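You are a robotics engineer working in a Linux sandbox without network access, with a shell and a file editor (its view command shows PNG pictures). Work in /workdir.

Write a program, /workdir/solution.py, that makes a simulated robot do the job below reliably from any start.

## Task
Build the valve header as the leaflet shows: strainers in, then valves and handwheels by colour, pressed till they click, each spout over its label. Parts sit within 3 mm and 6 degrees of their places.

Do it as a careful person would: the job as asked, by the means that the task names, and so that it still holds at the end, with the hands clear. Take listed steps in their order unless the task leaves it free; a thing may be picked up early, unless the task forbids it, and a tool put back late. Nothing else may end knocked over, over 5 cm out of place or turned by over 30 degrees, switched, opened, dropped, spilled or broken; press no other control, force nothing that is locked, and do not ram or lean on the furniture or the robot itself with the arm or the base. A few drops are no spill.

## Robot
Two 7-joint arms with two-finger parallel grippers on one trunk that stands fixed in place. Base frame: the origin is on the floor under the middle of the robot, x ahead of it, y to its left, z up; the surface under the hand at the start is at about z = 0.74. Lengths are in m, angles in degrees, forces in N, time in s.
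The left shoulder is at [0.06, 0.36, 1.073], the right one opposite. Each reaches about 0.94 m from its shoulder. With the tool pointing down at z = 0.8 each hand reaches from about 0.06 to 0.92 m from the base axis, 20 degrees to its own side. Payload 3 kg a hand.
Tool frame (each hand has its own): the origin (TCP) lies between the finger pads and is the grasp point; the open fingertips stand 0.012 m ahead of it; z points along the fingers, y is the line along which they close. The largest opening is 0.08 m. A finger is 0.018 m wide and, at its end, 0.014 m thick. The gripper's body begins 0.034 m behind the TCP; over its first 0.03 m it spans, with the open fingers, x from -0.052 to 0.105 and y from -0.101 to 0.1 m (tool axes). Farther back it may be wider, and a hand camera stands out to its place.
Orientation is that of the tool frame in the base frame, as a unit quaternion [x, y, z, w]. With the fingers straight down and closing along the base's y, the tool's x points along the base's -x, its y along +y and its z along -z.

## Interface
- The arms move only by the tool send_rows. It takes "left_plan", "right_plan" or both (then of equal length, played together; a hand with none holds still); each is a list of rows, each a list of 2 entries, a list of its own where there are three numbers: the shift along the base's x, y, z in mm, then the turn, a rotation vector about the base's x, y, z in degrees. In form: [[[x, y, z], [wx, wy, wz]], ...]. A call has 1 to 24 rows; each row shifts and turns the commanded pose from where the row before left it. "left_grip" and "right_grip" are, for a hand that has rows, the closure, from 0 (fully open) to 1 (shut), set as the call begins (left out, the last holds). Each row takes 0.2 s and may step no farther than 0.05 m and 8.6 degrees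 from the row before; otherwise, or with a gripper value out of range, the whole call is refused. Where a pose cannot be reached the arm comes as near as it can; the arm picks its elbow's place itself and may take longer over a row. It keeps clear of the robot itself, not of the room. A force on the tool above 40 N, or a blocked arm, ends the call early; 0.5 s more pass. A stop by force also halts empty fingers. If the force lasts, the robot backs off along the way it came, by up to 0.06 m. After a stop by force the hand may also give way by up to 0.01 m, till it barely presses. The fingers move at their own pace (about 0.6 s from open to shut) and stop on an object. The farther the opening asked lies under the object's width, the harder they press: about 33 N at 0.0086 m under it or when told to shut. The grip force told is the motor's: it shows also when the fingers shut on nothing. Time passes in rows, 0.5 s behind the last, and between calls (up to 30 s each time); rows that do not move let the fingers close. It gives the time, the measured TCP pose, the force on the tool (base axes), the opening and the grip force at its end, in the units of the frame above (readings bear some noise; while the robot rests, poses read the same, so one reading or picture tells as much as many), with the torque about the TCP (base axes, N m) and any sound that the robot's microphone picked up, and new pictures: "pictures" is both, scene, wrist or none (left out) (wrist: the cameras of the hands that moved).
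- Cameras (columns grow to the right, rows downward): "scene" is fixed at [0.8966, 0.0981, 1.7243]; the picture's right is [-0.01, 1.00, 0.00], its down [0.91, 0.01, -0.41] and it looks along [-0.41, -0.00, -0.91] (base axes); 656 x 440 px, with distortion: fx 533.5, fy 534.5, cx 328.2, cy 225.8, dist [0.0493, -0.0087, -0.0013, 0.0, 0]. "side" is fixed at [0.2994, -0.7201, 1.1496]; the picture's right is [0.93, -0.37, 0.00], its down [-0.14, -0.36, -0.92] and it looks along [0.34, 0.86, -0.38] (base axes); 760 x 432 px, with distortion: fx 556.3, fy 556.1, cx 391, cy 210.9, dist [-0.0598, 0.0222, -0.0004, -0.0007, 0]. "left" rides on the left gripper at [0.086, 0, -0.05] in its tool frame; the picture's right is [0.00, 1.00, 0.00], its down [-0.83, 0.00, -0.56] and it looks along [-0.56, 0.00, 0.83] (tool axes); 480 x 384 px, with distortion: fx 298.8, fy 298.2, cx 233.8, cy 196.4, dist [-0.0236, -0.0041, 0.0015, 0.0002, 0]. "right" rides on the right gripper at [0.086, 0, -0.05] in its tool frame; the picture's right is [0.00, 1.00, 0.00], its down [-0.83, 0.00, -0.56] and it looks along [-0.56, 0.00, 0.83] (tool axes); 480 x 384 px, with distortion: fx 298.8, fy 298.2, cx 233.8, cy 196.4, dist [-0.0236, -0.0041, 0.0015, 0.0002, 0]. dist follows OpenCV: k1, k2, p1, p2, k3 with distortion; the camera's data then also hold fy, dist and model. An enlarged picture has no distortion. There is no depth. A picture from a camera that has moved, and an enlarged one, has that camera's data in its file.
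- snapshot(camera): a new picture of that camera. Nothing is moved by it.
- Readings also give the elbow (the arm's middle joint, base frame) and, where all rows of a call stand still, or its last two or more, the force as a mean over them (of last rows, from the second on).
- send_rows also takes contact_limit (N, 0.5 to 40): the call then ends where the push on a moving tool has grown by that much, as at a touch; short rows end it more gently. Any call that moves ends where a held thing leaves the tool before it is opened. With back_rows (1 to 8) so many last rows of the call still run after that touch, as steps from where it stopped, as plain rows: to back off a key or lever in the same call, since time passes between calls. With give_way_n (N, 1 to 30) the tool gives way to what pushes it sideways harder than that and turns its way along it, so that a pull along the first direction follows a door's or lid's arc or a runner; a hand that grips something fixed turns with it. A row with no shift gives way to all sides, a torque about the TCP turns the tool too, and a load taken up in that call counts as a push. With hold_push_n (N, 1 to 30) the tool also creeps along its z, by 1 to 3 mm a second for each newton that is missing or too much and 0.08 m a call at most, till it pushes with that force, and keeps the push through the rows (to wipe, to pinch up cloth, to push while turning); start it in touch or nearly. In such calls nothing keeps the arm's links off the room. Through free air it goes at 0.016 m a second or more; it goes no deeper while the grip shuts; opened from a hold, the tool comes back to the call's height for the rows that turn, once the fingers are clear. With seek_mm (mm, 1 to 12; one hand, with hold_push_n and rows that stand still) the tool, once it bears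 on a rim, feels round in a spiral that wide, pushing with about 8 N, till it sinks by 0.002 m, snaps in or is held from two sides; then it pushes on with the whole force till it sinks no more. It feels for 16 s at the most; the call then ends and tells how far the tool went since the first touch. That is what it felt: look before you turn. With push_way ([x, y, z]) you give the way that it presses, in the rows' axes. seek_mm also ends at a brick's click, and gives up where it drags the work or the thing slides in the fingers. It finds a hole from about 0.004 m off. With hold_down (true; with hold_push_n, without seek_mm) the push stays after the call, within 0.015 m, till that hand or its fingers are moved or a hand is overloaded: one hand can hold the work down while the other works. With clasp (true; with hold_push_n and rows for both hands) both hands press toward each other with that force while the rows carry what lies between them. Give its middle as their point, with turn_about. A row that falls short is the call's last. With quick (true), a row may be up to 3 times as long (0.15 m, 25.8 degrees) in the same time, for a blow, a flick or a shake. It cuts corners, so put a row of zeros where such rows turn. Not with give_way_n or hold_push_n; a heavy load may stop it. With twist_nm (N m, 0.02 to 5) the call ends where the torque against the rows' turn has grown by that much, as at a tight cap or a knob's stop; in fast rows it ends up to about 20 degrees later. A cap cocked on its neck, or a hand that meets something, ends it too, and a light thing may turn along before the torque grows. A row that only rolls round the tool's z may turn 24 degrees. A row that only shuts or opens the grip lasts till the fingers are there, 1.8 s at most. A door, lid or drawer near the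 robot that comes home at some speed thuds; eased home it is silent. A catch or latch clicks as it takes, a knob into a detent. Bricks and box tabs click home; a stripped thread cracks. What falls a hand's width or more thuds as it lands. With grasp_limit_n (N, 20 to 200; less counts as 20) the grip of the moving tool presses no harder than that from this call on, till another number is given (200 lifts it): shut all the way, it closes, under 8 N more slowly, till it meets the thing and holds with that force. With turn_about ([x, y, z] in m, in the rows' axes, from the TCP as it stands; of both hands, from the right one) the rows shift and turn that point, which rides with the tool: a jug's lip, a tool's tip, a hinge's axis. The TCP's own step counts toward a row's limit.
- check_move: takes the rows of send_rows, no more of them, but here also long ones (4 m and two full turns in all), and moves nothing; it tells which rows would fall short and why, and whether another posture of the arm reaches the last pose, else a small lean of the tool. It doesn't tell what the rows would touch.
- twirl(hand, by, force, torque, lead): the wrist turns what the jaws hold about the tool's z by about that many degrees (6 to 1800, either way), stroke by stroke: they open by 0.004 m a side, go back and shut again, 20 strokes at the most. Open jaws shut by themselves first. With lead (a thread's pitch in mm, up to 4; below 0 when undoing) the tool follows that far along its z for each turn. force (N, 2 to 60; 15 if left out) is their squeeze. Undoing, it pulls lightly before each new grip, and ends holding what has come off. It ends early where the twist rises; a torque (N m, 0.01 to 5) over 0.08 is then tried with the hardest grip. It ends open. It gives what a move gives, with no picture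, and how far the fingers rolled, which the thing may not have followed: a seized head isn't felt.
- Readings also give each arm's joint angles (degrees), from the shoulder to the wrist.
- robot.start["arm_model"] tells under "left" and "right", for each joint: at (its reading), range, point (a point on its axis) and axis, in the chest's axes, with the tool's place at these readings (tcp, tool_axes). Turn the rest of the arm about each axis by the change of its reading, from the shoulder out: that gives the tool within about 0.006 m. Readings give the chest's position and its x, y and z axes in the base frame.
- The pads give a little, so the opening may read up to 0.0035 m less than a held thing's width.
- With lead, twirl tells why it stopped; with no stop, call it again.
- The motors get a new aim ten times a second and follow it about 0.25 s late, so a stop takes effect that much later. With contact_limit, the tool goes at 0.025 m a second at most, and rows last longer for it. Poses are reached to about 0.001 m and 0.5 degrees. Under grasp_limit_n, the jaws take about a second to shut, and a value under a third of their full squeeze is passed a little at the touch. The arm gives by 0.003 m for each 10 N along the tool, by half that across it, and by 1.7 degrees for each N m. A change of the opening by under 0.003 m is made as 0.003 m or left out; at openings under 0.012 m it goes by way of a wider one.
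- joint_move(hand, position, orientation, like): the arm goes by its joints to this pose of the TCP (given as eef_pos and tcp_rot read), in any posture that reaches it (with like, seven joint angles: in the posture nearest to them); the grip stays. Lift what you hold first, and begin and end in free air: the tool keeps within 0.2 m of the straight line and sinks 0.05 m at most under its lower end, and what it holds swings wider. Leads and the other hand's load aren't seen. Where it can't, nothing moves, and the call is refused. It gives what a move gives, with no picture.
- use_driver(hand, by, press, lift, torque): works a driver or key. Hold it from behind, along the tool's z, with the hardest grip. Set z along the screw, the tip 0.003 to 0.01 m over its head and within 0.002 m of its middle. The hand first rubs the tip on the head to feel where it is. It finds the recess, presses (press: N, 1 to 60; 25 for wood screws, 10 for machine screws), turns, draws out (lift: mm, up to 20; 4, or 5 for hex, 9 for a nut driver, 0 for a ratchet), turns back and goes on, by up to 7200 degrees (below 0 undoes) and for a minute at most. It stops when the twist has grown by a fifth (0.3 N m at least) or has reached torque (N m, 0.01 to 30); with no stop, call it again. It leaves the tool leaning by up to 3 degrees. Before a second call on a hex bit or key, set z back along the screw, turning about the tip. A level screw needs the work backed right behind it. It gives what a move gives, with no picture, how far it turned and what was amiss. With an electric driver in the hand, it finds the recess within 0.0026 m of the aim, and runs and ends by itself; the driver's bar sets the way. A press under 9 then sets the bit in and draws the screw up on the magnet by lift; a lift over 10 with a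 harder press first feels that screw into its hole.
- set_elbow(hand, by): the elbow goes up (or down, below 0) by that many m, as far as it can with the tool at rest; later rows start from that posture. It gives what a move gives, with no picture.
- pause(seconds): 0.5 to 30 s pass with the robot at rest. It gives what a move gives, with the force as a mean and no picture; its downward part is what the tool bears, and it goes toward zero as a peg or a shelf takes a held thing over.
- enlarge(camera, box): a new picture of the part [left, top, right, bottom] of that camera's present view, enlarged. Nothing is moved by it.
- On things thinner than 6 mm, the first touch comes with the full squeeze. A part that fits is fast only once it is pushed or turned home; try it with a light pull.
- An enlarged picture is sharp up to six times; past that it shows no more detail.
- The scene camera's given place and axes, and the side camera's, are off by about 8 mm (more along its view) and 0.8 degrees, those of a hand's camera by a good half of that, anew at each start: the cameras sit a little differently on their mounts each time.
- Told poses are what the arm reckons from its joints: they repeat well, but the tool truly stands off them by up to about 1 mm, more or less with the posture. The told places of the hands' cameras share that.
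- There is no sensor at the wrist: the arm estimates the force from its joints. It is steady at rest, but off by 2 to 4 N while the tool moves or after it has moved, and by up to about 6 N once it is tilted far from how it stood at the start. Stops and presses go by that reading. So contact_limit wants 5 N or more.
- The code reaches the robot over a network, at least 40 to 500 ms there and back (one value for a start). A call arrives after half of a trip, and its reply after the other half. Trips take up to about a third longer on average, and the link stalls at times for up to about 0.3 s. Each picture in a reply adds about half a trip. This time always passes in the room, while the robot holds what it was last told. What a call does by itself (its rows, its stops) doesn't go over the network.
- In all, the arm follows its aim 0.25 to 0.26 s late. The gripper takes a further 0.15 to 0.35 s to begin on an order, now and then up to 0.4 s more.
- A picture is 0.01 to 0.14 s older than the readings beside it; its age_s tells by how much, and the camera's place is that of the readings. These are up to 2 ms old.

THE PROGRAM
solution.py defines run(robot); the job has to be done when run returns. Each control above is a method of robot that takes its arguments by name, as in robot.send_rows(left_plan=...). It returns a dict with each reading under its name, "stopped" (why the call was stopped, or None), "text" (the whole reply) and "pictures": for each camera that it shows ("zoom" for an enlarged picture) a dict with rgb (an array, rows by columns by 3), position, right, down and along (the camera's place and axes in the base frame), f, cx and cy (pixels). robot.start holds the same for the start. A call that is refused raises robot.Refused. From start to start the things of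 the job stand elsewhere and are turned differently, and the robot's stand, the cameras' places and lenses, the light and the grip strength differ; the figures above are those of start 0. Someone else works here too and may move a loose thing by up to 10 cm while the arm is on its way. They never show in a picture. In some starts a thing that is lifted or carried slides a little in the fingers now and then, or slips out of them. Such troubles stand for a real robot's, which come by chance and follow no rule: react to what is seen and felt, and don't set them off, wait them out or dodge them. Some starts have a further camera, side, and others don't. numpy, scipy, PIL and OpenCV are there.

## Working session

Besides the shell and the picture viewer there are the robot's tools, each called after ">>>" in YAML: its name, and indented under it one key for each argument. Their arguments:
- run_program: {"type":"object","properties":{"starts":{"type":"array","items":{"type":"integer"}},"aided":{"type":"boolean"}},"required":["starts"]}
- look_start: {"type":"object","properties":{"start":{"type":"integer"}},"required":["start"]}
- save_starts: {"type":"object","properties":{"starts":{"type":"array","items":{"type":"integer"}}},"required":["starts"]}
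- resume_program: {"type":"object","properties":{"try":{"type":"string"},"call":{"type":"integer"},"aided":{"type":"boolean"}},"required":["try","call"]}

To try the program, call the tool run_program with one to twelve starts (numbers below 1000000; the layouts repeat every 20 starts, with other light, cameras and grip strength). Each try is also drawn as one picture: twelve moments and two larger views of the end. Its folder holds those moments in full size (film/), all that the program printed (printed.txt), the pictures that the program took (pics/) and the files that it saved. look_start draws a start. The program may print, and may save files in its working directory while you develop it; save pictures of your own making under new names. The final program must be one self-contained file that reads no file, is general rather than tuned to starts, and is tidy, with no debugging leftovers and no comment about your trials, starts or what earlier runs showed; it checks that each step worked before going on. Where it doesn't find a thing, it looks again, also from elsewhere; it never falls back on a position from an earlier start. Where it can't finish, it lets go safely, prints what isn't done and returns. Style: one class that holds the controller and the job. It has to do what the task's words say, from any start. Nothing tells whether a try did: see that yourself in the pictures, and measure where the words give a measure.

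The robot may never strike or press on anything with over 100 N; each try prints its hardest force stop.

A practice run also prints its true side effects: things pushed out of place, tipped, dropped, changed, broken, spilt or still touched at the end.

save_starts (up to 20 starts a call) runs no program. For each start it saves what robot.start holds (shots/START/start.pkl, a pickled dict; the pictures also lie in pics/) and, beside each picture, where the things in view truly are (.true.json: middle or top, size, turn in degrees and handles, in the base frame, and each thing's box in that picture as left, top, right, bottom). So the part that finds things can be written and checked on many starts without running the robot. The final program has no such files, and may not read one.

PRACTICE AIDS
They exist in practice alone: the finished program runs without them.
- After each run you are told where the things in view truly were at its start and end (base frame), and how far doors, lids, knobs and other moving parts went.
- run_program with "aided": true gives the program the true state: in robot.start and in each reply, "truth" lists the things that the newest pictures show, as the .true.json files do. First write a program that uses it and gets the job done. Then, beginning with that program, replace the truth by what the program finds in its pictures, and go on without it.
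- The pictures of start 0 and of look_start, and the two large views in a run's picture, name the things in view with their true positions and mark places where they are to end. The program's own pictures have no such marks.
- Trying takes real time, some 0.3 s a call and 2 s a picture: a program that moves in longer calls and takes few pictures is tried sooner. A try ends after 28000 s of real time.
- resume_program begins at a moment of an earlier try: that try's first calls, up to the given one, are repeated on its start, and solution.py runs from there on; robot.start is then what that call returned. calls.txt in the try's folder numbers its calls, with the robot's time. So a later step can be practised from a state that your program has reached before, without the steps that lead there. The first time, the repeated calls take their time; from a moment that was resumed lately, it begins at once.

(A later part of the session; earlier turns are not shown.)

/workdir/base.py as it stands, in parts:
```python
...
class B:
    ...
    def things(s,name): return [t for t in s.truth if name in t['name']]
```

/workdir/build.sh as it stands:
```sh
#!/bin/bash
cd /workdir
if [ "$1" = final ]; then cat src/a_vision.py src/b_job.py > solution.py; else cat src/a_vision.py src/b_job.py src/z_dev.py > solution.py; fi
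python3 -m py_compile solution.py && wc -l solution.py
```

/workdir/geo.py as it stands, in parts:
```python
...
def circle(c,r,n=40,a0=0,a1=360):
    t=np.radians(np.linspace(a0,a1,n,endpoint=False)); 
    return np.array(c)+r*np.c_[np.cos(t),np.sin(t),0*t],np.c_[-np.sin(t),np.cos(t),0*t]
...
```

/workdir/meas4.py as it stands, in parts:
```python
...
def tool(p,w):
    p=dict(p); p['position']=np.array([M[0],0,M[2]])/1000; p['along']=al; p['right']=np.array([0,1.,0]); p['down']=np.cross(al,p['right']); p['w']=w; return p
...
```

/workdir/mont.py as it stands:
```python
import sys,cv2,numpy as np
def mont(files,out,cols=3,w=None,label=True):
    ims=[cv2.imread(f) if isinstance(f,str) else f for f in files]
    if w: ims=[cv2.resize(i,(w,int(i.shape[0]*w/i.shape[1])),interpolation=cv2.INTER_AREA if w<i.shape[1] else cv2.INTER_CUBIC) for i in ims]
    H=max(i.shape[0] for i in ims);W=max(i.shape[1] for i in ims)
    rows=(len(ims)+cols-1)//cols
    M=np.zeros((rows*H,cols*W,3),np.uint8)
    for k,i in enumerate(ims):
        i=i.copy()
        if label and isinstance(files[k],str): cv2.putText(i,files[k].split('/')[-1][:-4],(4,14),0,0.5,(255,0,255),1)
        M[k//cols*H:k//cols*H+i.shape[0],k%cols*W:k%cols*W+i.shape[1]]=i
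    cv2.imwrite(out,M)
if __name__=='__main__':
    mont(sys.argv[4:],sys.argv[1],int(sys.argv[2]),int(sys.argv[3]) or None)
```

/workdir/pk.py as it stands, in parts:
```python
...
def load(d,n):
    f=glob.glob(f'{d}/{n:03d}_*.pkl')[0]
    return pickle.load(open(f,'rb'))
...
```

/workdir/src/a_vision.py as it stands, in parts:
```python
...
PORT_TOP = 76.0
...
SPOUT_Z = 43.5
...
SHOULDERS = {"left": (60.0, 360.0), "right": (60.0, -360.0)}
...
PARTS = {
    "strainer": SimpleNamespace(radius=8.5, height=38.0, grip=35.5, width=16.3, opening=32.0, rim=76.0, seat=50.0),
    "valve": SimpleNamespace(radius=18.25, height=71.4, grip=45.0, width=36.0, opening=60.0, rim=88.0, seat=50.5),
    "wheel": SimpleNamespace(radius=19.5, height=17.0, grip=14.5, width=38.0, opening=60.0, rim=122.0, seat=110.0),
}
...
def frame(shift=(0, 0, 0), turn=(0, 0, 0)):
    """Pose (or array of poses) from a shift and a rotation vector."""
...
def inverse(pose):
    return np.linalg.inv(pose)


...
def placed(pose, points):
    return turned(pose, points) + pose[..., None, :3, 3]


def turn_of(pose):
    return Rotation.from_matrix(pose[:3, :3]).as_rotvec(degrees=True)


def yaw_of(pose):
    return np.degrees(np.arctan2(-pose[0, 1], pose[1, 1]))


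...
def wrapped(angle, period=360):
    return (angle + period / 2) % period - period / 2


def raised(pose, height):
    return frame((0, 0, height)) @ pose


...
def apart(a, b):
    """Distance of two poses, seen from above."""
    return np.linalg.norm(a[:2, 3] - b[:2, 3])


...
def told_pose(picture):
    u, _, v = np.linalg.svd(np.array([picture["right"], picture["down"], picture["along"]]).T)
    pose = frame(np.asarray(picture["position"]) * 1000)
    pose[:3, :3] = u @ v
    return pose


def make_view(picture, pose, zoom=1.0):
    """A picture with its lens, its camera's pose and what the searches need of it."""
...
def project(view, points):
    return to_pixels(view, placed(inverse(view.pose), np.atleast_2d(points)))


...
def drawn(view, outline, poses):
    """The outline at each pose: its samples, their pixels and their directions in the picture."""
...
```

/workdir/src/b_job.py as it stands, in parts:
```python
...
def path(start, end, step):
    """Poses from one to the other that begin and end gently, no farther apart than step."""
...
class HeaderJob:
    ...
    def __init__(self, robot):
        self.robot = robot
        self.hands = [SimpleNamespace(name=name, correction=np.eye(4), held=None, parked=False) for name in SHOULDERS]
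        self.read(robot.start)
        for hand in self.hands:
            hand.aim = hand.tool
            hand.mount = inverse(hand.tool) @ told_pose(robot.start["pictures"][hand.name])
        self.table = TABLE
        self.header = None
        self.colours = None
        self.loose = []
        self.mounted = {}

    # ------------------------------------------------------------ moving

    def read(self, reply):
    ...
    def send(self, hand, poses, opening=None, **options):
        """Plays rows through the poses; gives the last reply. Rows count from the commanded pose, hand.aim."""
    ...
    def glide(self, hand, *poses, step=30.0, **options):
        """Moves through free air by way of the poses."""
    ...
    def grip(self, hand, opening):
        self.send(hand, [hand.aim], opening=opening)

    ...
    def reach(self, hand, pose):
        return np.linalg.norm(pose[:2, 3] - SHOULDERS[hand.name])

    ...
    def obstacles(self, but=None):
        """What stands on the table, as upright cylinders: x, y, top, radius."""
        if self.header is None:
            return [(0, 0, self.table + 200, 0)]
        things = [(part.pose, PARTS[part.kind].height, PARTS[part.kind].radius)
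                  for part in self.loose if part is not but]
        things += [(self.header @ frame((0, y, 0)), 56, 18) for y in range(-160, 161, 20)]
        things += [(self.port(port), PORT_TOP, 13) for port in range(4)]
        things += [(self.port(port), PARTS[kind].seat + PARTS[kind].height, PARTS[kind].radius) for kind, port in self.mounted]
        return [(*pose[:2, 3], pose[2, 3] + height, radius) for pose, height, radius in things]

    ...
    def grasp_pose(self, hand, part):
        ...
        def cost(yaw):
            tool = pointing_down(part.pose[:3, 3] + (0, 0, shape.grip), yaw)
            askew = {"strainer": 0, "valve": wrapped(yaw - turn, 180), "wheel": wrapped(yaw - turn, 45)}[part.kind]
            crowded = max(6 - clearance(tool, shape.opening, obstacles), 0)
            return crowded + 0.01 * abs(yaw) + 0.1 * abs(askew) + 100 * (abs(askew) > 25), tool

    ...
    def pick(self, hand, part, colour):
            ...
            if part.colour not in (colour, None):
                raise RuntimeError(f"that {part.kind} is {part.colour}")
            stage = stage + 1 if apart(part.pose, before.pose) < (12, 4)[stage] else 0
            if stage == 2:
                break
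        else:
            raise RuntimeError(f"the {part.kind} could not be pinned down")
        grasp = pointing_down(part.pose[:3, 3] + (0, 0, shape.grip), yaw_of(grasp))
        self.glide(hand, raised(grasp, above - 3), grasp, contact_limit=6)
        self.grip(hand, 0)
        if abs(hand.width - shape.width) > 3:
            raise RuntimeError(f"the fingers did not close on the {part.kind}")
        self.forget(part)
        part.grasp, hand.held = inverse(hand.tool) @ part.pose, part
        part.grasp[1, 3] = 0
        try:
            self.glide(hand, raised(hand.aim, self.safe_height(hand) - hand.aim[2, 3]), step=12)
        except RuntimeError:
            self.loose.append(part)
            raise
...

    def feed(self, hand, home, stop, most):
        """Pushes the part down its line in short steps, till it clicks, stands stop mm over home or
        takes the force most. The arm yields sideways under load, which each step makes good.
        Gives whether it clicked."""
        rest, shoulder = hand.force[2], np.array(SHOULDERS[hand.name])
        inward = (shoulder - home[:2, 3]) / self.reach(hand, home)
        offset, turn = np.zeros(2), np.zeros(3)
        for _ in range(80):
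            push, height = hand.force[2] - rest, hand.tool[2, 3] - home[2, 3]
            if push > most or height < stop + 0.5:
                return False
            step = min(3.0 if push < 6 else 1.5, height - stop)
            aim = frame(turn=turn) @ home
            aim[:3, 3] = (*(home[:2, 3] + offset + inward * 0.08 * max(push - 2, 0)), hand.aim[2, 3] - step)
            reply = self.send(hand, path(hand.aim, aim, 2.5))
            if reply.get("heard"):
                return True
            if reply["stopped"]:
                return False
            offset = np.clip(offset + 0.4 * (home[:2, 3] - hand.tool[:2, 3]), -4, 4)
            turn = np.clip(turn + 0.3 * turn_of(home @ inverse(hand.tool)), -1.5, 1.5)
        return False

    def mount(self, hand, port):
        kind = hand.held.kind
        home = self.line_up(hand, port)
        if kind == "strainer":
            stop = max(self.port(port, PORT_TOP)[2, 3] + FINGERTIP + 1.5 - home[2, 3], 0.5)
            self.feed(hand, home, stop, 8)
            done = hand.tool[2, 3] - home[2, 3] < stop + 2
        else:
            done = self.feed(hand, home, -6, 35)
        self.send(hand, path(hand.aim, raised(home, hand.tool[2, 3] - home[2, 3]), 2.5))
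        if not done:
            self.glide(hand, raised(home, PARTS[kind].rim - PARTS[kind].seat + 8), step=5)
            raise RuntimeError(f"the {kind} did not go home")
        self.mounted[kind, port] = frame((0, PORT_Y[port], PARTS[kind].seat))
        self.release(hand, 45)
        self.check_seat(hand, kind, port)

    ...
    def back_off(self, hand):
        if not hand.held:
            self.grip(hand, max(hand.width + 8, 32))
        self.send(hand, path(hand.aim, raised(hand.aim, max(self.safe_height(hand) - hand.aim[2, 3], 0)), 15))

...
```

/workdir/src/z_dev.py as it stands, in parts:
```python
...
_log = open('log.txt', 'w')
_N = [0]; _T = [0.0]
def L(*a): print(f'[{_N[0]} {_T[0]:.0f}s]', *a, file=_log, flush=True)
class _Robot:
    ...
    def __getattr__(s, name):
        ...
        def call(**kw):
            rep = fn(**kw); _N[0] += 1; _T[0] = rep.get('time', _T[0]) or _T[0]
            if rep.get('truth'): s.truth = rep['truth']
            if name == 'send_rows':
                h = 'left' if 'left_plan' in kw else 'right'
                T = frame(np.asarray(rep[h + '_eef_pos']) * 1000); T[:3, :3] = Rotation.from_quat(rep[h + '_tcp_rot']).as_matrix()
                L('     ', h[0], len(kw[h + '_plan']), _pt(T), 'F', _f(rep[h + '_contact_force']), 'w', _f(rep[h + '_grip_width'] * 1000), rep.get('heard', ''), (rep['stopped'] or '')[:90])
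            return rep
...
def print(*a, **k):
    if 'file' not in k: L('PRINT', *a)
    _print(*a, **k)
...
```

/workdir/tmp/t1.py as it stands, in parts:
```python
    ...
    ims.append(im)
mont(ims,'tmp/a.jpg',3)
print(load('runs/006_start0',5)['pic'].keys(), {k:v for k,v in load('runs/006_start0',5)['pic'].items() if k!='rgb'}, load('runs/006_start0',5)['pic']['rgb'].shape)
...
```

```bash
cd /workdir && ls runs/009_start0/pics | sed -n 1,24p | tr '\n' ' '; cat > rp.py <<'E'
import sys,re,glob,json,os
sys.path.insert(0,'/workdir')
exec(open('/workdir/src/a_vision.py').read()+open('/workdir/src/b_job.py').read())
from mont import mont
np.set_printoptions(suppress=True,linewidth=160,precision=2)
def rundir(r): return glob.glob(f'/workdir/runs/{int(r):03d}_*')[0]
def corr(r):
    m=[list(map(float,l.split('MOUNT ')[1].split()[:6])) for l in open(rundir(r)+'/log.txt') if ' MOUNT ' in l]
    return {h:frame(x[:3],x[3:]) for h,x in zip(('left','right'),m)}
MOUNT=frame((86,0,-50.7))
MOUNT[:3,:3]=np.array([[0,1,0],[-np.cos(np.radians(34.2)),0,-np.sin(np.radians(34.2))],[-np.sin(np.radians(34.2)),0,np.cos(np.radians(34.2))]]).T
def view(r,n,hand=None):
    f=glob.glob(f'{rundir(r)}/pics/{n:03d}_*.png')[0]; p=json.load(open(f[:-4]+'.json')); p['rgb']=cv2.imread(f)[:,:,::-1]
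    cam=os.path.basename(f)[4:-4]
    if hand is None:
        hand=cam; k=n
        while hand not in('left','right'):
            k-=1; g=glob.glob(f'{rundir(r)}/pics/{k:03d}_*.png'); hand=os.path.basename(g[0])[4:-4] if g else ''
    t=told_pose(p); v=make_view(p,t@corr(r).get(hand,np.eye(4)),p['f']/298.8 if 'dist' not in p else 1.0); v.tool=t@inverse(MOUNT); v.rgb=p['rgb']; v.hand=hand
    return v
def overlay(view,items,k=1):
    im=cv2.resize(np.ascontiguousarray(view.rgb[:,:,::-1]).astype(np.uint8),None,fx=k,fy=k,interpolation=cv2.INTER_CUBIC)
    for outline,pose,*txt in items:
        if callable(outline): out,px,_=drawn(view,outline,pose[None]); px=px[0][out[0,:,6]>0]
        else: px=project(view,placed(pose,outline))
        for u in px: cv2.circle(im,tuple((((u+.5)*k-.5)*16).astype(int).tolist()),12,(255,0,255),-1,cv2.LINE_AA,4)
        if txt and len(px): cv2.putText(im,txt[0],tuple((px.max(0)*k).astype(int).tolist()),0,0.4,(255,255,0),1)
    return im
if __name__=='__main__':
    r=sys.argv[1]; fs=[g for n in eval(sys.argv[2]) for g in glob.glob(f'{rundir(r)}/pics/{n:03d}_*.png')]
    mont(fs,'tmp/a.jpg',int(sys.argv[3]) if len(sys.argv)>3 else 3,int(sys.argv[4]) if len(sys.argv)>4 else None)
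E
cat > tmp/t2.py <<'E'
exec(open('rp.py').read().split("if __name__")[0])
H=frame((628.5,77.8,739.8),(0,0,-2.8))
a=np.radians(np.arange(0,360,12))
ring=lambda y,z,r:np.c_[r*np.cos(a),0*a+y,z+r*np.sin(a)]
ims=[]
for n in(19,26,316,318):
    v=view(9,n); ims.append(overlay(v,[(ring(-150,36,14),H),(ring(-100,36,14),H)],2))
mont(ims,'tmp/a.jpg',2)
E
python3 tmp/t2.py
```

```text
000_left.json 000_left.png 000_right.json 000_right.png 000_scene.json 000_scene.png 000_side.json 000_side.png 004_left.json 004_left.png 006_left.json 006_left.png 008_left.json 008_left.png 014_right.json 014_right.png 016_right.json 016_right.png 019_right.json 019_right.png 021_right.json 021_right.png 022_zoom.json 022_zoom.png Traceback (most recent call last):
  File "/workdir/tmp/t2.py", line 7, in <module>
    v=view(9,n); ims.append(overlay(v,[(ring(-150,36,14),H),(ring(-100,36,14),H)],2))
  File "<string>", line 13, in view
IndexError: list index out of range
```

View /workdir/tmp/a.jpg

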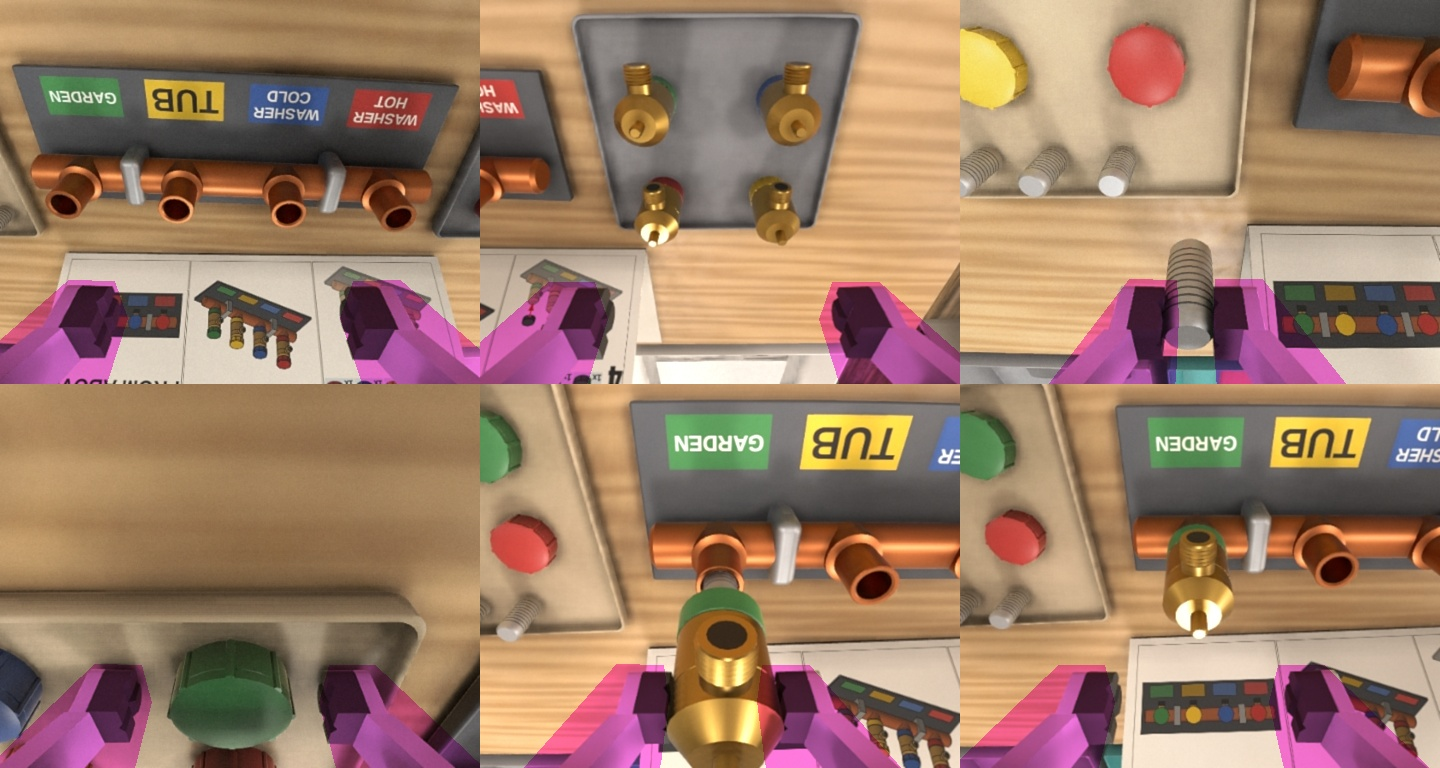

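```bash
cd /workdir && python3 - <<'E'
s=open('rp.py').read()
a=s.index("def view("); b=s.index("def overlay")
s=s[:a]+'''def files(r): return sorted((f for f in glob.glob(f'{rundir(r)}/pics/*.png') if not os.path.basename(f).startswith('000')),key=lambda f:int(os.path.basename(f).split('_')[0]))
def view(r,n):
    F=files(r); f=F[n]; p=json.load(open(f[:-4]+'.json')); p['rgb']=cv2.imread(f)[:,:,::-1]
    k=n
    while F[k].split('_')[-1][:-4] not in('left','right'): k-=1
    hand=F[k].split('_')[-1][:-4]
    t=told_pose(p); v=make_view(p,t@corr(r).get(hand,np.eye(4)),p['f']/298.8 if 'dist' not in p else 1.0); v.tool=t@inverse(MOUNT); v.rgb=p['rgb']; v.hand=hand
    return v
'''+s[b:]
s=s[:s.index("if __name__")]+'''if __name__=='__main__':
    r=sys.argv[1]; F=files(r); ims=[]
    for n in eval(sys.argv[2]):
        im=cv2.imread(F[n]); cv2.putText(im,f'p{n}',(4,18),0,0.6,(255,0,255),2); ims.append(im)
    mont(ims,'tmp/a.jpg',int(sys.argv[3]) if len(sys.argv)>3 else 3,int(sys.argv[4]) if len(sys.argv)>4 else None)
'''
open('rp.py','w').write(s)
s=open('src/z_dev.py').read()
s=s.replace("_N = [0]; _T = [0.0]","_N = [0]; _T = [0.0]; _P = [-1]").replace("f'[{_N[0]} {_T[0]:.0f}s]'","f'[{_N[0]} p{_P[0]}]'")
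s=s.replace("            if rep.get('truth')","            _P[0] += len(rep.get('pictures') or {})\n            if rep.get('truth')")
open('src/z_dev.py','w').write(s)
E
cat > tmp/t2.py <<'E'
exec(open('rp.py').read().split("if __name__")[0])
H=frame((628.5,77.8,739.8),(0,0,-2.8))
a=np.radians(np.arange(0,360,12))
ring=lambda y,z,r:np.c_[r*np.cos(a),0*a+y,z+r*np.sin(a)]
ims=[]
F=files(9); print(len(F))
for n in(5,len(F)-1,len(F)-2,15):
    v=view(9,n); ims.append(overlay(v,[(ring(-150,36,14),H),(ring(-100,36,14),H)],2))
mont(ims,'tmp/a.jpg',2)
E
python3 tmp/t2.py; head -20 runs/009_start0/calls.txt
```

```text
112
1 2.6 s send_rows
2 5.8 s send_rows
3 6.0 s snapshot
4 8.1 s send_rows
5 8.2 s snapshot
6 10.3 s send_rows
7 10.4 s snapshot
8 14.5 s send_rows
9 19.9 s send_rows
10 21.1 s send_rows
11 21.3 s snapshot
12 23.4 s send_rows
13 23.5 s snapshot
14 25.6 s send_rows
15 25.7 s snapshot
16 30.3 s send_rows
17 30.4 s snapshot
18 31.2 s enlarge
19 31.4 s enlarge
20 31.6 s enlarge
```

View /workdir/tmp/a.jpg

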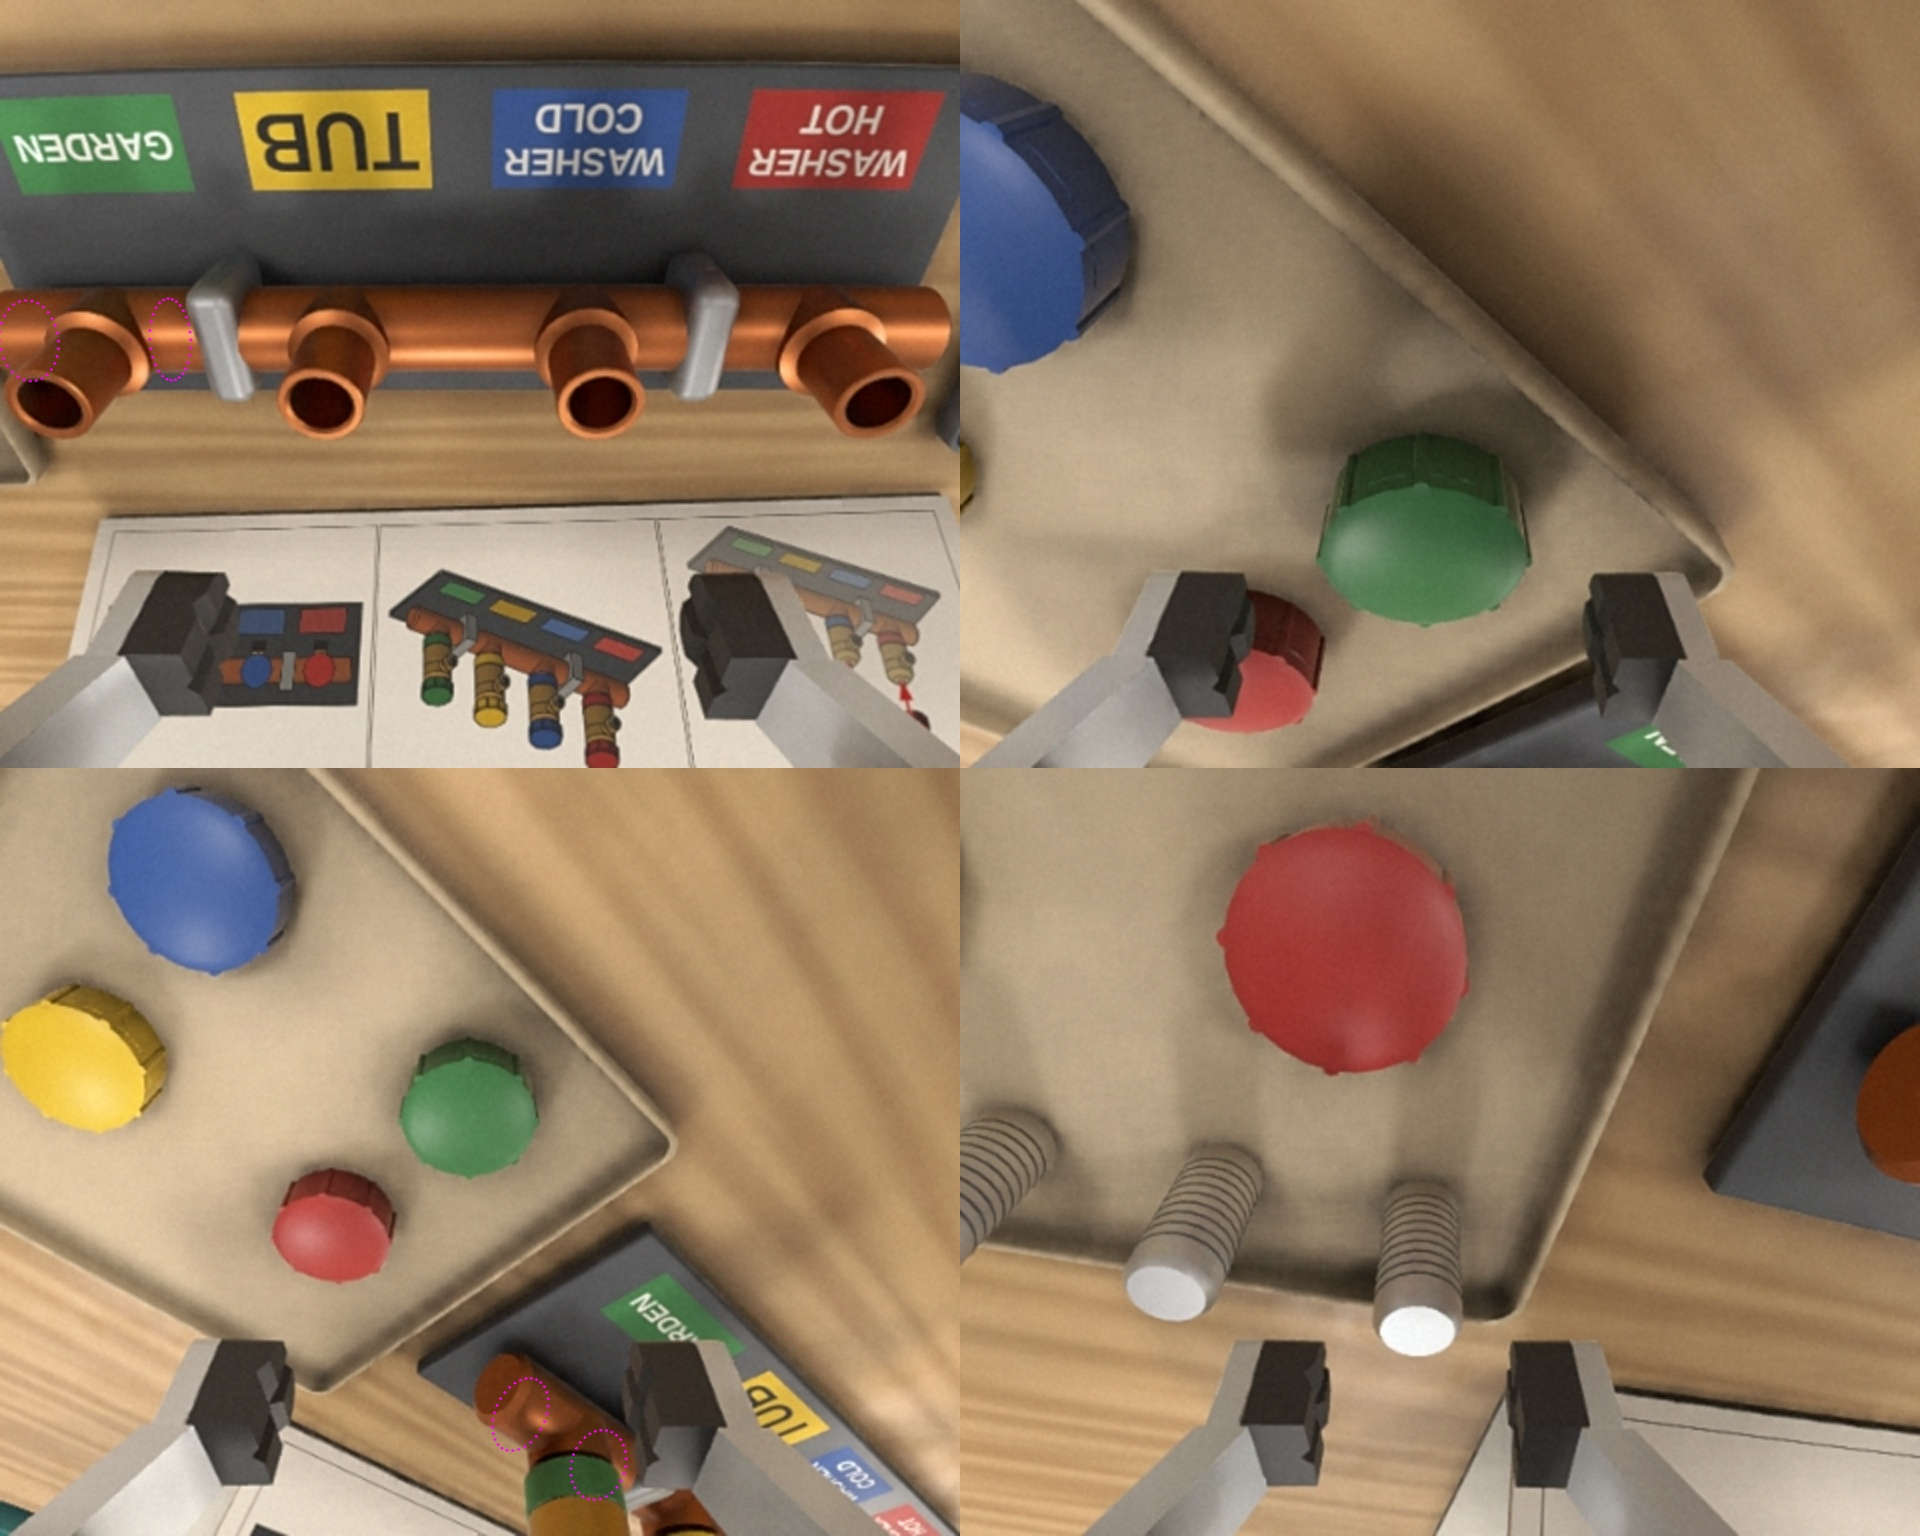

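```bash
cd /workdir && python3 - <<'E'
s=open('src/b_job.py').read()
s=s.replace('''        things += [(self.header @ frame((0, y, 0)), 56, 18) for y in range(-160, 161, 20)]
        things += [(self.port(port), PORT_TOP, 13) for port in range(4)]
        things += [(self.port(port), PARTS[kind].seat + PARTS[kind].height, PARTS[kind].radius) for kind, port in self.mounted]
''','''        things += [(self.header @ frame((0, y, 0)), 60 if abs(y) == 80 else 45, 17) for y in range(-140, 141, 20)]
        things += [(self.port(port), PORT_TOP, 13) for port in range(4)]
        for kind, port in self.mounted:
            things.append((self.port(port), PARTS[kind].seat + PARTS[kind].height, PARTS[kind].radius))
            if kind == "valve":
                things.append((self.port(port) @ frame((-25, 0, 0)), PARTS[kind].seat + SPOUT_Z + 9, 11))
''')
s=s.replace('''        self.mounted = {}
''','''        self.mounted = {}
        self.blocked = []
''')
s=s.replace('''            return crowded + 0.01 * abs(yaw)''','''            crowded += 5 * sum(apart(tool, tried) < 8 and abs(wrapped(yaw - yaw_of(tried), 180)) < 20 for tried in self.blocked)
            return crowded + 0.01 * abs(yaw)''')
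s=s.replace('''        self.glide(hand, raised(grasp, above - 3), grasp, contact_limit=6)
        self.grip(hand, 0)
''','''        self.blocked.append(grasp)
        self.glide(hand, raised(grasp, above - 3), grasp, contact_limit=6)
        self.blocked.pop()
        self.grip(hand, 0)
''')
s=s.replace('''            raise RuntimeError(f"the fingers did not close on the {part.kind}")''','''            self.grip(hand, max(shape.opening, hand.width + 6))
            raise RuntimeError(f"the fingers did not close on the {part.kind}")''')
s=s.replace('''        if not hand.held:
            self.grip(hand, max(hand.width + 8, 32))
''','')
a=s.index("    def feed("); b=s.index("    def mount(")
s=s[:a]+'''    def feed(self, hand, home, stop, most):
        """Pushes the part down its line in short steps, till it stands stop mm over home or takes
        the force most. The arm yields sideways under load, which each step makes good.
        Gives whether it clicked."""
        rest, shoulder = hand.force[2], np.array(SHOULDERS[hand.name])
        inward = (shoulder - home[:2, 3]) / self.reach(hand, home)
        offset, turn, clicked = np.zeros(2), np.zeros(3), False
        for _ in range(80):
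            push, height = hand.force[2] - rest, hand.tool[2, 3] - home[2, 3]
            if push > (min(most, 25) if clicked else most) or height < stop + 0.5:
                break
            step = min(3.0 if push < 12 else 2.0, height - stop)
            aim = frame(turn=turn) @ home
            aim[:3, 3] = (*(home[:2, 3] + offset + inward * 0.08 * max(push - 2, 0)), hand.aim[2, 3] - step)
            reply = self.send(hand, path(hand.aim, aim, 4.5))
            clicked = clicked or bool(reply.get("heard"))
            if reply["stopped"]:
                break
            offset = np.clip(offset + 0.4 * (home[:2, 3] - hand.tool[:2, 3]), -4, 4)
            turn = np.clip(turn + 0.3 * turn_of(home @ inverse(hand.tool)), -1.5, 1.5)
        return clicked

'''+s[b:]
open('src/b_job.py','w').write(s)
s=open('src/a_vision.py').read()
s=s.replace("width=38.0, opening=60.0","width=38.0, opening=49.0").replace("width=36.0, opening=60.0, rim=88.0, seat=50.5","width=36.0, opening=56.0, rim=88.0, seat=50.5")
open('src/a_vision.py','w').write(s)
E
./build.sh
```

```text
1140 solution.py
```

>>> run_program:
  starts: [0]
  aided: true

```text
start 0: the program ran to its end; ended at 642 s after 443 calls; force stops 0; side effects: none; picture: runs/010_start0/film.png
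truly, at the start (base frame, m): copper header middle [0.608, 0.078, 0.778], turned -93.0 degrees; mesh strainer middle [0.681, -0.156, 0.764], turned -90.0 degrees; mesh strainer middle [0.681, -0.202, 0.764], turned -90.0 degrees; mesh strainer middle [0.681, -0.248, 0.764], turned -90.0 degrees; mesh strainer middle [0.681, -0.294, 0.764], turned -90.0 degrees; red push-fit valve middle [0.662, 0.335, 0.781], turned -90.0 degrees; red handwheel middle [0.623, -0.18, 0.753], turned -90.0 degrees; blue push-fit valve middle [0.572, 0.435, 0.781], turned -90.0 degrees; blue handwheel middle [0.557, -0.27, 0.753], turned -90.0 degrees; yellow push-fit valve middle [0.662, 0.435, 0.781], turned -90.0 degrees; yellow handwheel middle [0.623, -0.27, 0.753], turned -90.0 degrees; green push-fit valve middle [0.572, 0.335, 0.781], turned -90.0 degrees; green handwheel middle [0.557, -0.18, 0.753], turned -90.0 degrees; handwheel tray middle [0.615, -0.225, 0.747], turned -90.0 degrees; valve tray middle [0.615, 0.385, 0.747], turned -90.0 degrees; header leaflet middle [0.839, 0.095, 0.873], turned -91.0 degrees
truly, at the end (base frame, m): copper header middle [0.608, 0.078, 0.778], turned -93.0 degrees; mesh strainer middle [0.623, -0.042, 0.809], turned -106.0 degrees; mesh strainer middle [0.627, 0.037, 0.809], turned -93.0 degrees; mesh strainer middle [0.63, 0.118, 0.809], turned -93.0 degrees; mesh strainer middle [0.634, 0.196, 0.809], turned -93.0 degrees; red push-fit valve middle [0.626, 0.197, 0.825], turned -93.0 degrees; red handwheel middle [0.634, 0.197, 0.858], turned -92.0 degrees; blue push-fit valve middle [0.622, 0.117, 0.825], turned -93.0 degrees; blue handwheel middle [0.63, 0.117, 0.858], turned -92.0 degrees; yellow push-fit valve middle [0.618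, 0.037, 0.825], turned -93.0 degrees; yellow handwheel middle [0.626, 0.036, 0.858], turned -93.0 degrees; green push-fit valve middle [0.614, -0.042, 0.825], turned -93.0 degrees; green handwheel middle [0.622, -0.043, 0.858], turned -93.0 degrees; valve tray middle [0.615, 0.385, 0.747], turned -90.0 degrees; handwheel tray middle [0.615, -0.225, 0.747], turned -90.0 degrees
The header is built.
calls 443 time 642 cpu 14
```

```bash
cd /workdir && cp solution.py tmp/sol_v1.py; grep "MOUNTED\|PRINT" runs/010_start0/log.txt | cut -c1-170; grep "mount left 0" -A45 runs/010_start0/log.txt | tail -26| cut -c1-150;  grep "install wheel 0" -A64 runs/010_start0/log.txt | cut -c1-150 | tail -54
```

```text
[51 p21]   MOUNTED strainer 0 0.54 0.1 0.1 50.5 r -0.7 -0.3 -0.0 ERR -0.4 -0.1 0.1 yaw -16 tilt 0 mesh s
[79 p29]   MOUNTED strainer 1 0.54 0.2 0.1 50.2 r -0.4 -0.2 -0.0 ERR -0.5 0.5 0.1 yaw -3 tilt 0 mesh s
[106 p37]   MOUNTED strainer 2 0.53 0.1 -0.1 50.0 r -1.1 -0.5 -0.0 ERR 0.3 -0.7 -0.3 yaw -3 tilt 0 mesh s
[151 p49]   MOUNTED strainer 3 0.54 -0.0 -0.0 50.7 r 0.9 -0.3 0.0 ERR -0.9 1.0 0.3 yaw -3 tilt 0 mesh s
[194 p58]   MOUNTED valve 0 0.88 0.1 -0.1 48.8 r -0.0 0.1 0.1 ERR -0.3 -0.3 -0.0 yaw -3 tilt 0 green 
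[236 p66]   MOUNTED valve 1 0.88 -0.0 -0.1 49.0 r 0.2 0.2 -0.0 ERR -0.4 0.5 -0.2 yaw -3 tilt 0 yellow
[277 p74]   MOUNTED valve 2 0.88 -0.1 -0.1 48.9 r -0.0 0.2 -0.1 ERR -0.6 0.5 -0.2 yaw -3 tilt 0 blue p
[317 p82]   MOUNTED valve 3 0.83 0.1 -0.3 49.0 r -0.2 0.1 -0.1 ERR -0.6 0.3 -0.1 yaw -3 tilt 0 red pu
[332 p89]   MOUNTED valve 0 0.72 0.2 0.1 48.9 r -0.1 -0.2 0.3 ERR 1.0 0.2 -0.3 yaw -3 tilt 0 green 
[335 p91]   MOUNTED valve 0 0.79 -0.1 0.0 49.0 r -0.1 0.1 0.1 ERR 0.5 0.1 -0.1 yaw -3 tilt 0 green 
[351 p93]   MOUNTED wheel 0 0.85 0.1 0.2 109.2 r -0.1 -0.0 -0.0 ERR 0.8 0.9 0.1 yaw -3 tilt 0 green 
[361 p97]   MOUNTED valve 1 0.69 -0.1 -0.0 48.7 r -0.0 0.2 -0.0 ERR 0.7 0.8 -0.6 yaw -3 tilt 0 yellow
[364 p99]   MOUNTED valve 1 0.78 -0.1 0.0 49.0 r 0.0 0.1 -0.0 ERR 0.4 1.2 -0.4 yaw -3 tilt 0 yellow
[381 p101]   MOUNTED wheel 1 0.77 -0.3 -0.8 109.7 r -0.1 0.2 -0.0 ERR 0.1 1.1 0.7 yaw -3 tilt 1 yellow
[391 p105]   MOUNTED valve 2 0.72 0.0 -0.1 48.8 r -0.1 0.0 -0.1 ERR 0.4 0.7 -0.4 yaw -3 tilt 0 blue p
[394 p107]   MOUNTED valve 2 0.78 -0.1 -0.1 48.9 r -0.1 0.1 -0.1 ERR 0.4 0.8 -0.3 yaw -3 tilt 0 blue p
[411 p109]   MOUNTED wheel 2 0.86 0.3 0.1 109.1 r -0.1 0.0 -0.0 ERR 0.5 0.7 -0.0 yaw -2 tilt 0 blue h
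[423 p113]   MOUNTED valve 3 0.69 0.3 -0.2 48.6 r -0.1 0.0 -0.4 ERR -0.1 0.4 -0.3 yaw -3 tilt 0 red pu
[426 p115]   MOUNTED valve 3 0.73 0.2 -0.3 48.9 r -0.1 0.1 -0.2 ERR -0.4 0.3 -0.2 yaw -3 tilt 0 red pu
[442 p117]   MOUNTED wheel 3 0.86 0.4 -0.1 108.9 r -0.1 -0.0 -0.0 ERR -0.4 0.1 -0.0 yaw -2 tilt 0 red ha
[443 p117] PRINT The header is built.
[443 p117] PRINT calls 443 time 642 cpu 14
[177 p56]       l 3 621.4 -43.0 847.6 r 0.1 -0.3 -3.4 F 2.2 -0.6 5.4 w 36.0  
[178 p56]       l 3 621.5 -43.1 845.1 r 0.1 -0.3 -3.4 F 0.8 0.4 6.3 w 36.0  
[179 p56]       l 3 621.7 -43.1 844.3 r -0.1 0.0 -2.9 F -0.4 2.2 10.6 w 36.0  
[180 p56]       l 3 621.6 -42.9 843.7 r -0.1 0.0 -2.9 F -1.6 2.7 13.7 w 36.0  
[181 p56]       l 2 621.4 -43.1 843.0 r 0.1 -0.3 -3.2 F -0.6 3.6 16.9 w 36.0  
[182 p56]       l 2 621.4 -43.0 842.7 r 0.0 -0.3 -3.3 F -0.3 2.5 18.8 w 36.0  
[183 p56]       l 2 621.6 -43.1 839.8 r 0.0 -0.3 -3.4 F 0.3 2.1 17.5 w 36.0  
[184 p56]       l 2 621.3 -43.2 837.9 r 0.0 -0.3 -3.4 F 0.3 1.8 17.1 w 36.0  
[185 p56]       l 2 621.6 -43.1 836.0 r 0.0 -0.2 -2.9 F 0.9 -0.2 15.8 w 36.0 snap 
[186 p56]       l 2 621.6 -43.1 833.9 r 0.0 -0.2 -2.7 F 1.5 -0.3 17.4 w 36.0  
[187 p56]       l 2 621.5 -43.1 833.4 r -0.1 -0.3 -2.7 F 3.5 -0.1 19.8 w 36.0  
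[188 p56]       l 2 621.5 -43.1 833.4 r -0.1 -0.3 -2.7 F 1.8 0.3 22.5 w 36.0  
[189 p56]       l 2 621.5 -43.1 833.4 r -0.1 -0.5 -2.9 F 0.2 1.4 26.3 w 36.0  
[190 p56]       l 11 621.5 -43.1 833.4 r 0.0 -0.3 -2.9 F -0.1 2.5 1.3 w 36.0  
[191 p56]       l 1 621.6 -43.1 833.4 r 0.0 -0.3 -2.9 F 0.8 2.4 1.2 w 55.9  
[192 p56]       l 7 621.7 -43.3 878.6 r -0.1 -0.3 -2.9 F 0.3 1.7 0.2 w 55.9  
[193 p57]     fit_header 0.78
[193 p57]   header True 627.3 77.2 740.3 r 0.0 0.0 -2.8 ERR -0.7 0.2 0.3 yaw -3 tilt 0 copper
[194 p58]   MOUNTED valve 0 0.88 0.1 -0.1 48.8 r -0.0 0.1 0.1 ERR -0.3 -0.3 -0.0 yaw -3 tilt 0 green 
[194 p58] install valve 1
[194 p58] pick left valve None 0.67 669.9 435.1 743.4 r 0.0 0.0 -0.1 yellow
[195 p58]       l 24 667.8 405.2 891.8 r -0.1 0.2 -0.3 F 0.7 -1.6 0.7 w 55.9  
[196 p58]       l 8 670.1 435.2 854.9 r 0.0 0.2 -0.3 F -1.6 -0.3 1.4 w 55.9  
[197 p59]   AGAIN valve None 0.75 669.7 434.6 744.6 r 0.0 0.0 0.2 ERR -0.1 -0.4 -0.4 yaw 0 tilt 0 yellow
[198 p59]       l 3 670.6 434.6 834.6 r 0.0 0.2 -0.3 F 0.1 -0.9 -0.6 w 55.9  
[199 p60]   AGAIN valve None 0.78 669.8 434.7 744.8 r 0.0 0.0 0.1 ERR -0.0 -0.3 -0.2 yaw 0 tilt 0 yellow
[324 p86]   AGAIN wheel green 0.80 557.4 -179.6 745.0 r 0.0 0.0 0.0 ERR 0.4 0.4 -0.0 yaw 0 tilt 0 green 
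[325 p86]       r 6 557.4 -179.5 781.1 r 0.1 0.1 0.0 F -1.3 -0.4 -0.1 w 49.2  
[326 p87]   AGAIN wheel green 0.75 557.4 -179.6 744.7 r 0.0 0.0 0.0 ERR 0.4 0.4 -0.3 yaw 0 tilt 0 green 
[327 p87]       r 5 557.6 -179.9 759.7 r 0.1 0.1 0.0 F 1.1 -0.7 0.1 w 49.2  
[328 p87]       r 1 557.6 -179.9 759.6 r 0.1 0.1 0.0 F 0.8 -0.6 0.5 w 38.2  
[329 p87]       r 20 557.5 -179.4 899.3 r 0.1 0.1 0.0 F 0.0 -0.9 -0.3 w 38.2  
[329 p87] mount right 0
[330 p87]       r 10 621.4 -42.6 911.4 r 0.2 0.2 -2.3 F 0.9 -1.8 -0.9 w 38.2  
[332 p89]   HELD wheel 0.76 was -0.2 0.0 -14.9 r -0.1 -0.1 -0.0 now 0.1 -0.1 -14.5 r -0.1 -0.3 -0.0
[332 p89]     fit_header 0.88
[332 p89]   header True 628.6 77.6 739.8 r -0.0 -0.0 -2.9 ERR 0.7 0.6 -0.2 yaw -3 tilt 0 copper
[332 p89]   MOUNTED valve 0 0.72 0.2 0.1 48.9 r -0.1 -0.2 0.3 ERR 1.0 0.2 -0.3 yaw -3 tilt 0 green 
[333 p89]       r 4 621.8 -41.5 879.0 r -0.3 0.2 -2.7 F -0.8 -1.2 -0.6 w 38.2  
[335 p91]   HELD wheel 0.69 was 0.1 -0.1 -14.5 r -0.1 -0.3 -0.0 now 0.2 -0.1 -14.5 r -0.1 -0.3 -0.0
[335 p91]     fit_header 0.88
[335 p91]   header True 628.4 77.5 739.9 r 0.0 -0.0 -2.9 ERR 0.5 0.5 -0.1 yaw -3 tilt 0 copper
[335 p91]   MOUNTED valve 0 0.79 -0.1 0.0 49.0 r -0.1 0.1 0.1 ERR 0.5 0.1 -0.1 yaw -3 tilt 0 green 
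[335 p91]   HOME 622.3 -42.1 863.0 r -0.1 0.4 -2.8
[336 p91]       r 3 622.0 -41.9 876.5 r -0.3 0.2 -2.7 F -1.0 -0.5 -0.1 w 38.2  
[337 p91]       r 3 622.0 -42.1 873.8 r -0.3 0.2 -2.7 F 0.7 -0.3 0.6 w 38.2  
[338 p91]       r 3 622.2 -42.0 870.6 r -0.3 0.2 -2.7 F -0.5 -0.6 0.1 w 38.2  
[339 p91]       r 3 622.3 -42.1 866.9 r 0.2 0.2 -2.7 F -0.1 -1.9 1.8 w 38.2  
[340 p91]       r 3 622.4 -42.0 865.2 r 0.1 0.2 -2.7 F 1.2 -2.7 2.9 w 38.2  
[341 p91]       r 3 622.9 -41.8 865.1 r 0.2 0.1 -2.7 F -0.5 -3.7 8.7 w 38.2  
[342 p91]       r 3 622.8 -41.8 865.0 r -0.2 0.3 -2.7 F -1.0 -1.9 13.3 w 38.2  
[343 p91]       r 2 622.8 -41.8 864.9 r -0.1 0.2 -2.7 F 0.3 -2.0 16.6 w 38.2  
[344 p91]       r 2 622.6 -42.3 864.0 r -0.1 0.2 -2.7 F -1.1 -2.5 19.3 w 38.2 snap 
[345 p91]       r 2 622.6 -42.2 864.0 r -0.1 0.1 -2.7 F -2.6 -3.3 23.0 w 38.2  
[346 p91]       r 2 622.7 -41.8 863.4 r 0.0 -0.1 -2.9 F -1.4 -3.4 25.3 w 38.2  
[347 p91]       r 9 622.6 -41.9 863.4 r -0.1 0.1 -2.9 F 2.5 -0.7 2.4 w 38.2  
[348 p91]       r 1 622.4 -42.3 862.8 r -0.1 0.1 -2.9 F 0.2 -1.7 2.4 w 49.3  
[349 p91]       r 7 622.3 -42.0 907.4 r -0.1 0.1 -2.9 F -0.4 -1.7 -0.8 w 49.3  
[350 p92]     fit_header 0.88
[350 p92]   header True 628.7 77.5 739.9 r -0.0 -0.0 -2.9 ERR 0.7 0.6 -0.1 yaw -3 tilt 0 copper
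[351 p93]   MOUNTED wheel 0 0.85 0.1 0.2 109.2 r -0.1 -0.0 -0.0 ERR 0.8 0.9 0.1 yaw -3 tilt 0 green 
[351 p93] install wheel 1
[351 p93] pick right wheel yellow 0.86 623.2 -269.5 745.3 r 0.0 0.0 0.0 yellow
[352 p93]       r 18 623.0 -269.9 854.3 r -0.3 -0.1 -0.0 F 0.0 -0.9 0.6 w 49.3  
[353 p94]   AGAIN wheel yellow 0.82 623.3 -269.9 745.2 r 0.0 0.0 0.0 ERR 0.3 0.1 0.2 yaw 0 tilt 0 yellow
[354 p94]       r 6 623.2 -270.1 780.7 r -0.3 -0.1 -0.0 F -0.6 0.0 0.6 w 49.3  
[355 p95]   AGAIN wheel yellow 0.77 623.5 -269.8 744.8 r 0.0 0.0 0.0 ERR 0.5 0.2 -0.2 yaw 0 tilt 0 yellow
[356 p95]       r 5 623.7 -269.7 759.2 r 0.2 -0.1 0.0 F -0.6 -0.9 1.1 w 49.3  
[357 p95]       r 1 623.7 -269.7 759.3 r 0.2 -0.1 0.0 F -0.5 -0.9 1.0 w 38.2  
[358 p95]       r 21 623.4 -270.2 904.4 r 0.2 -0.1 0.0 F -0.1 -0.5 0.0 w 38.2  
[358 p95] mount right 1
[359 p95]       r 18 626.7 38.1 911.9 r 0.2 -0.1 -2.9 F 0.8 -1.3 -0.6 w 38.2  
[361 p97]   HELD wheel 0.79 was -0.2 0.0 -14.5 r -0.2 0.1 -0.0 now -0.1 -0.0 -14.0 r -0.3 -0.1 -0.0
[361 p97]     fit_header 0.88
[361 p97]   header True 628.6 77.4 739.7 r -0.0 -0.0 -2.9 ERR 0.6 0.5 -0.3 yaw -3 tilt 0 copper
[361 p97]   MOUNTED valve 1 0.69 -0.1 -0.0 48.7 r -0.0 0.2 -0.0 ERR 0.7 0.8 -0.6 yaw -3 tilt 0 yellow
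[362 p97]       r 4 626.6 37.1 878.9 r 0.2 0.5 -2.9 F -0.6 -2.6 0.1 w 38.2  
[364 p99]   HELD wheel 0.77 was -0.1 -0.0 -14.0 r -0.3 -0.1 -0.0 now -0.3 -0.1 -14.0 r -0.3 -0.1 -0.0
[364 p99]     fit_header 0.88
[364 p99]   header True 628.3 77.7 739.6 r -0.0 -0.0 -2.9 ERR 0.4 0.8 -0.4 yaw -3 tilt 0 copper
```

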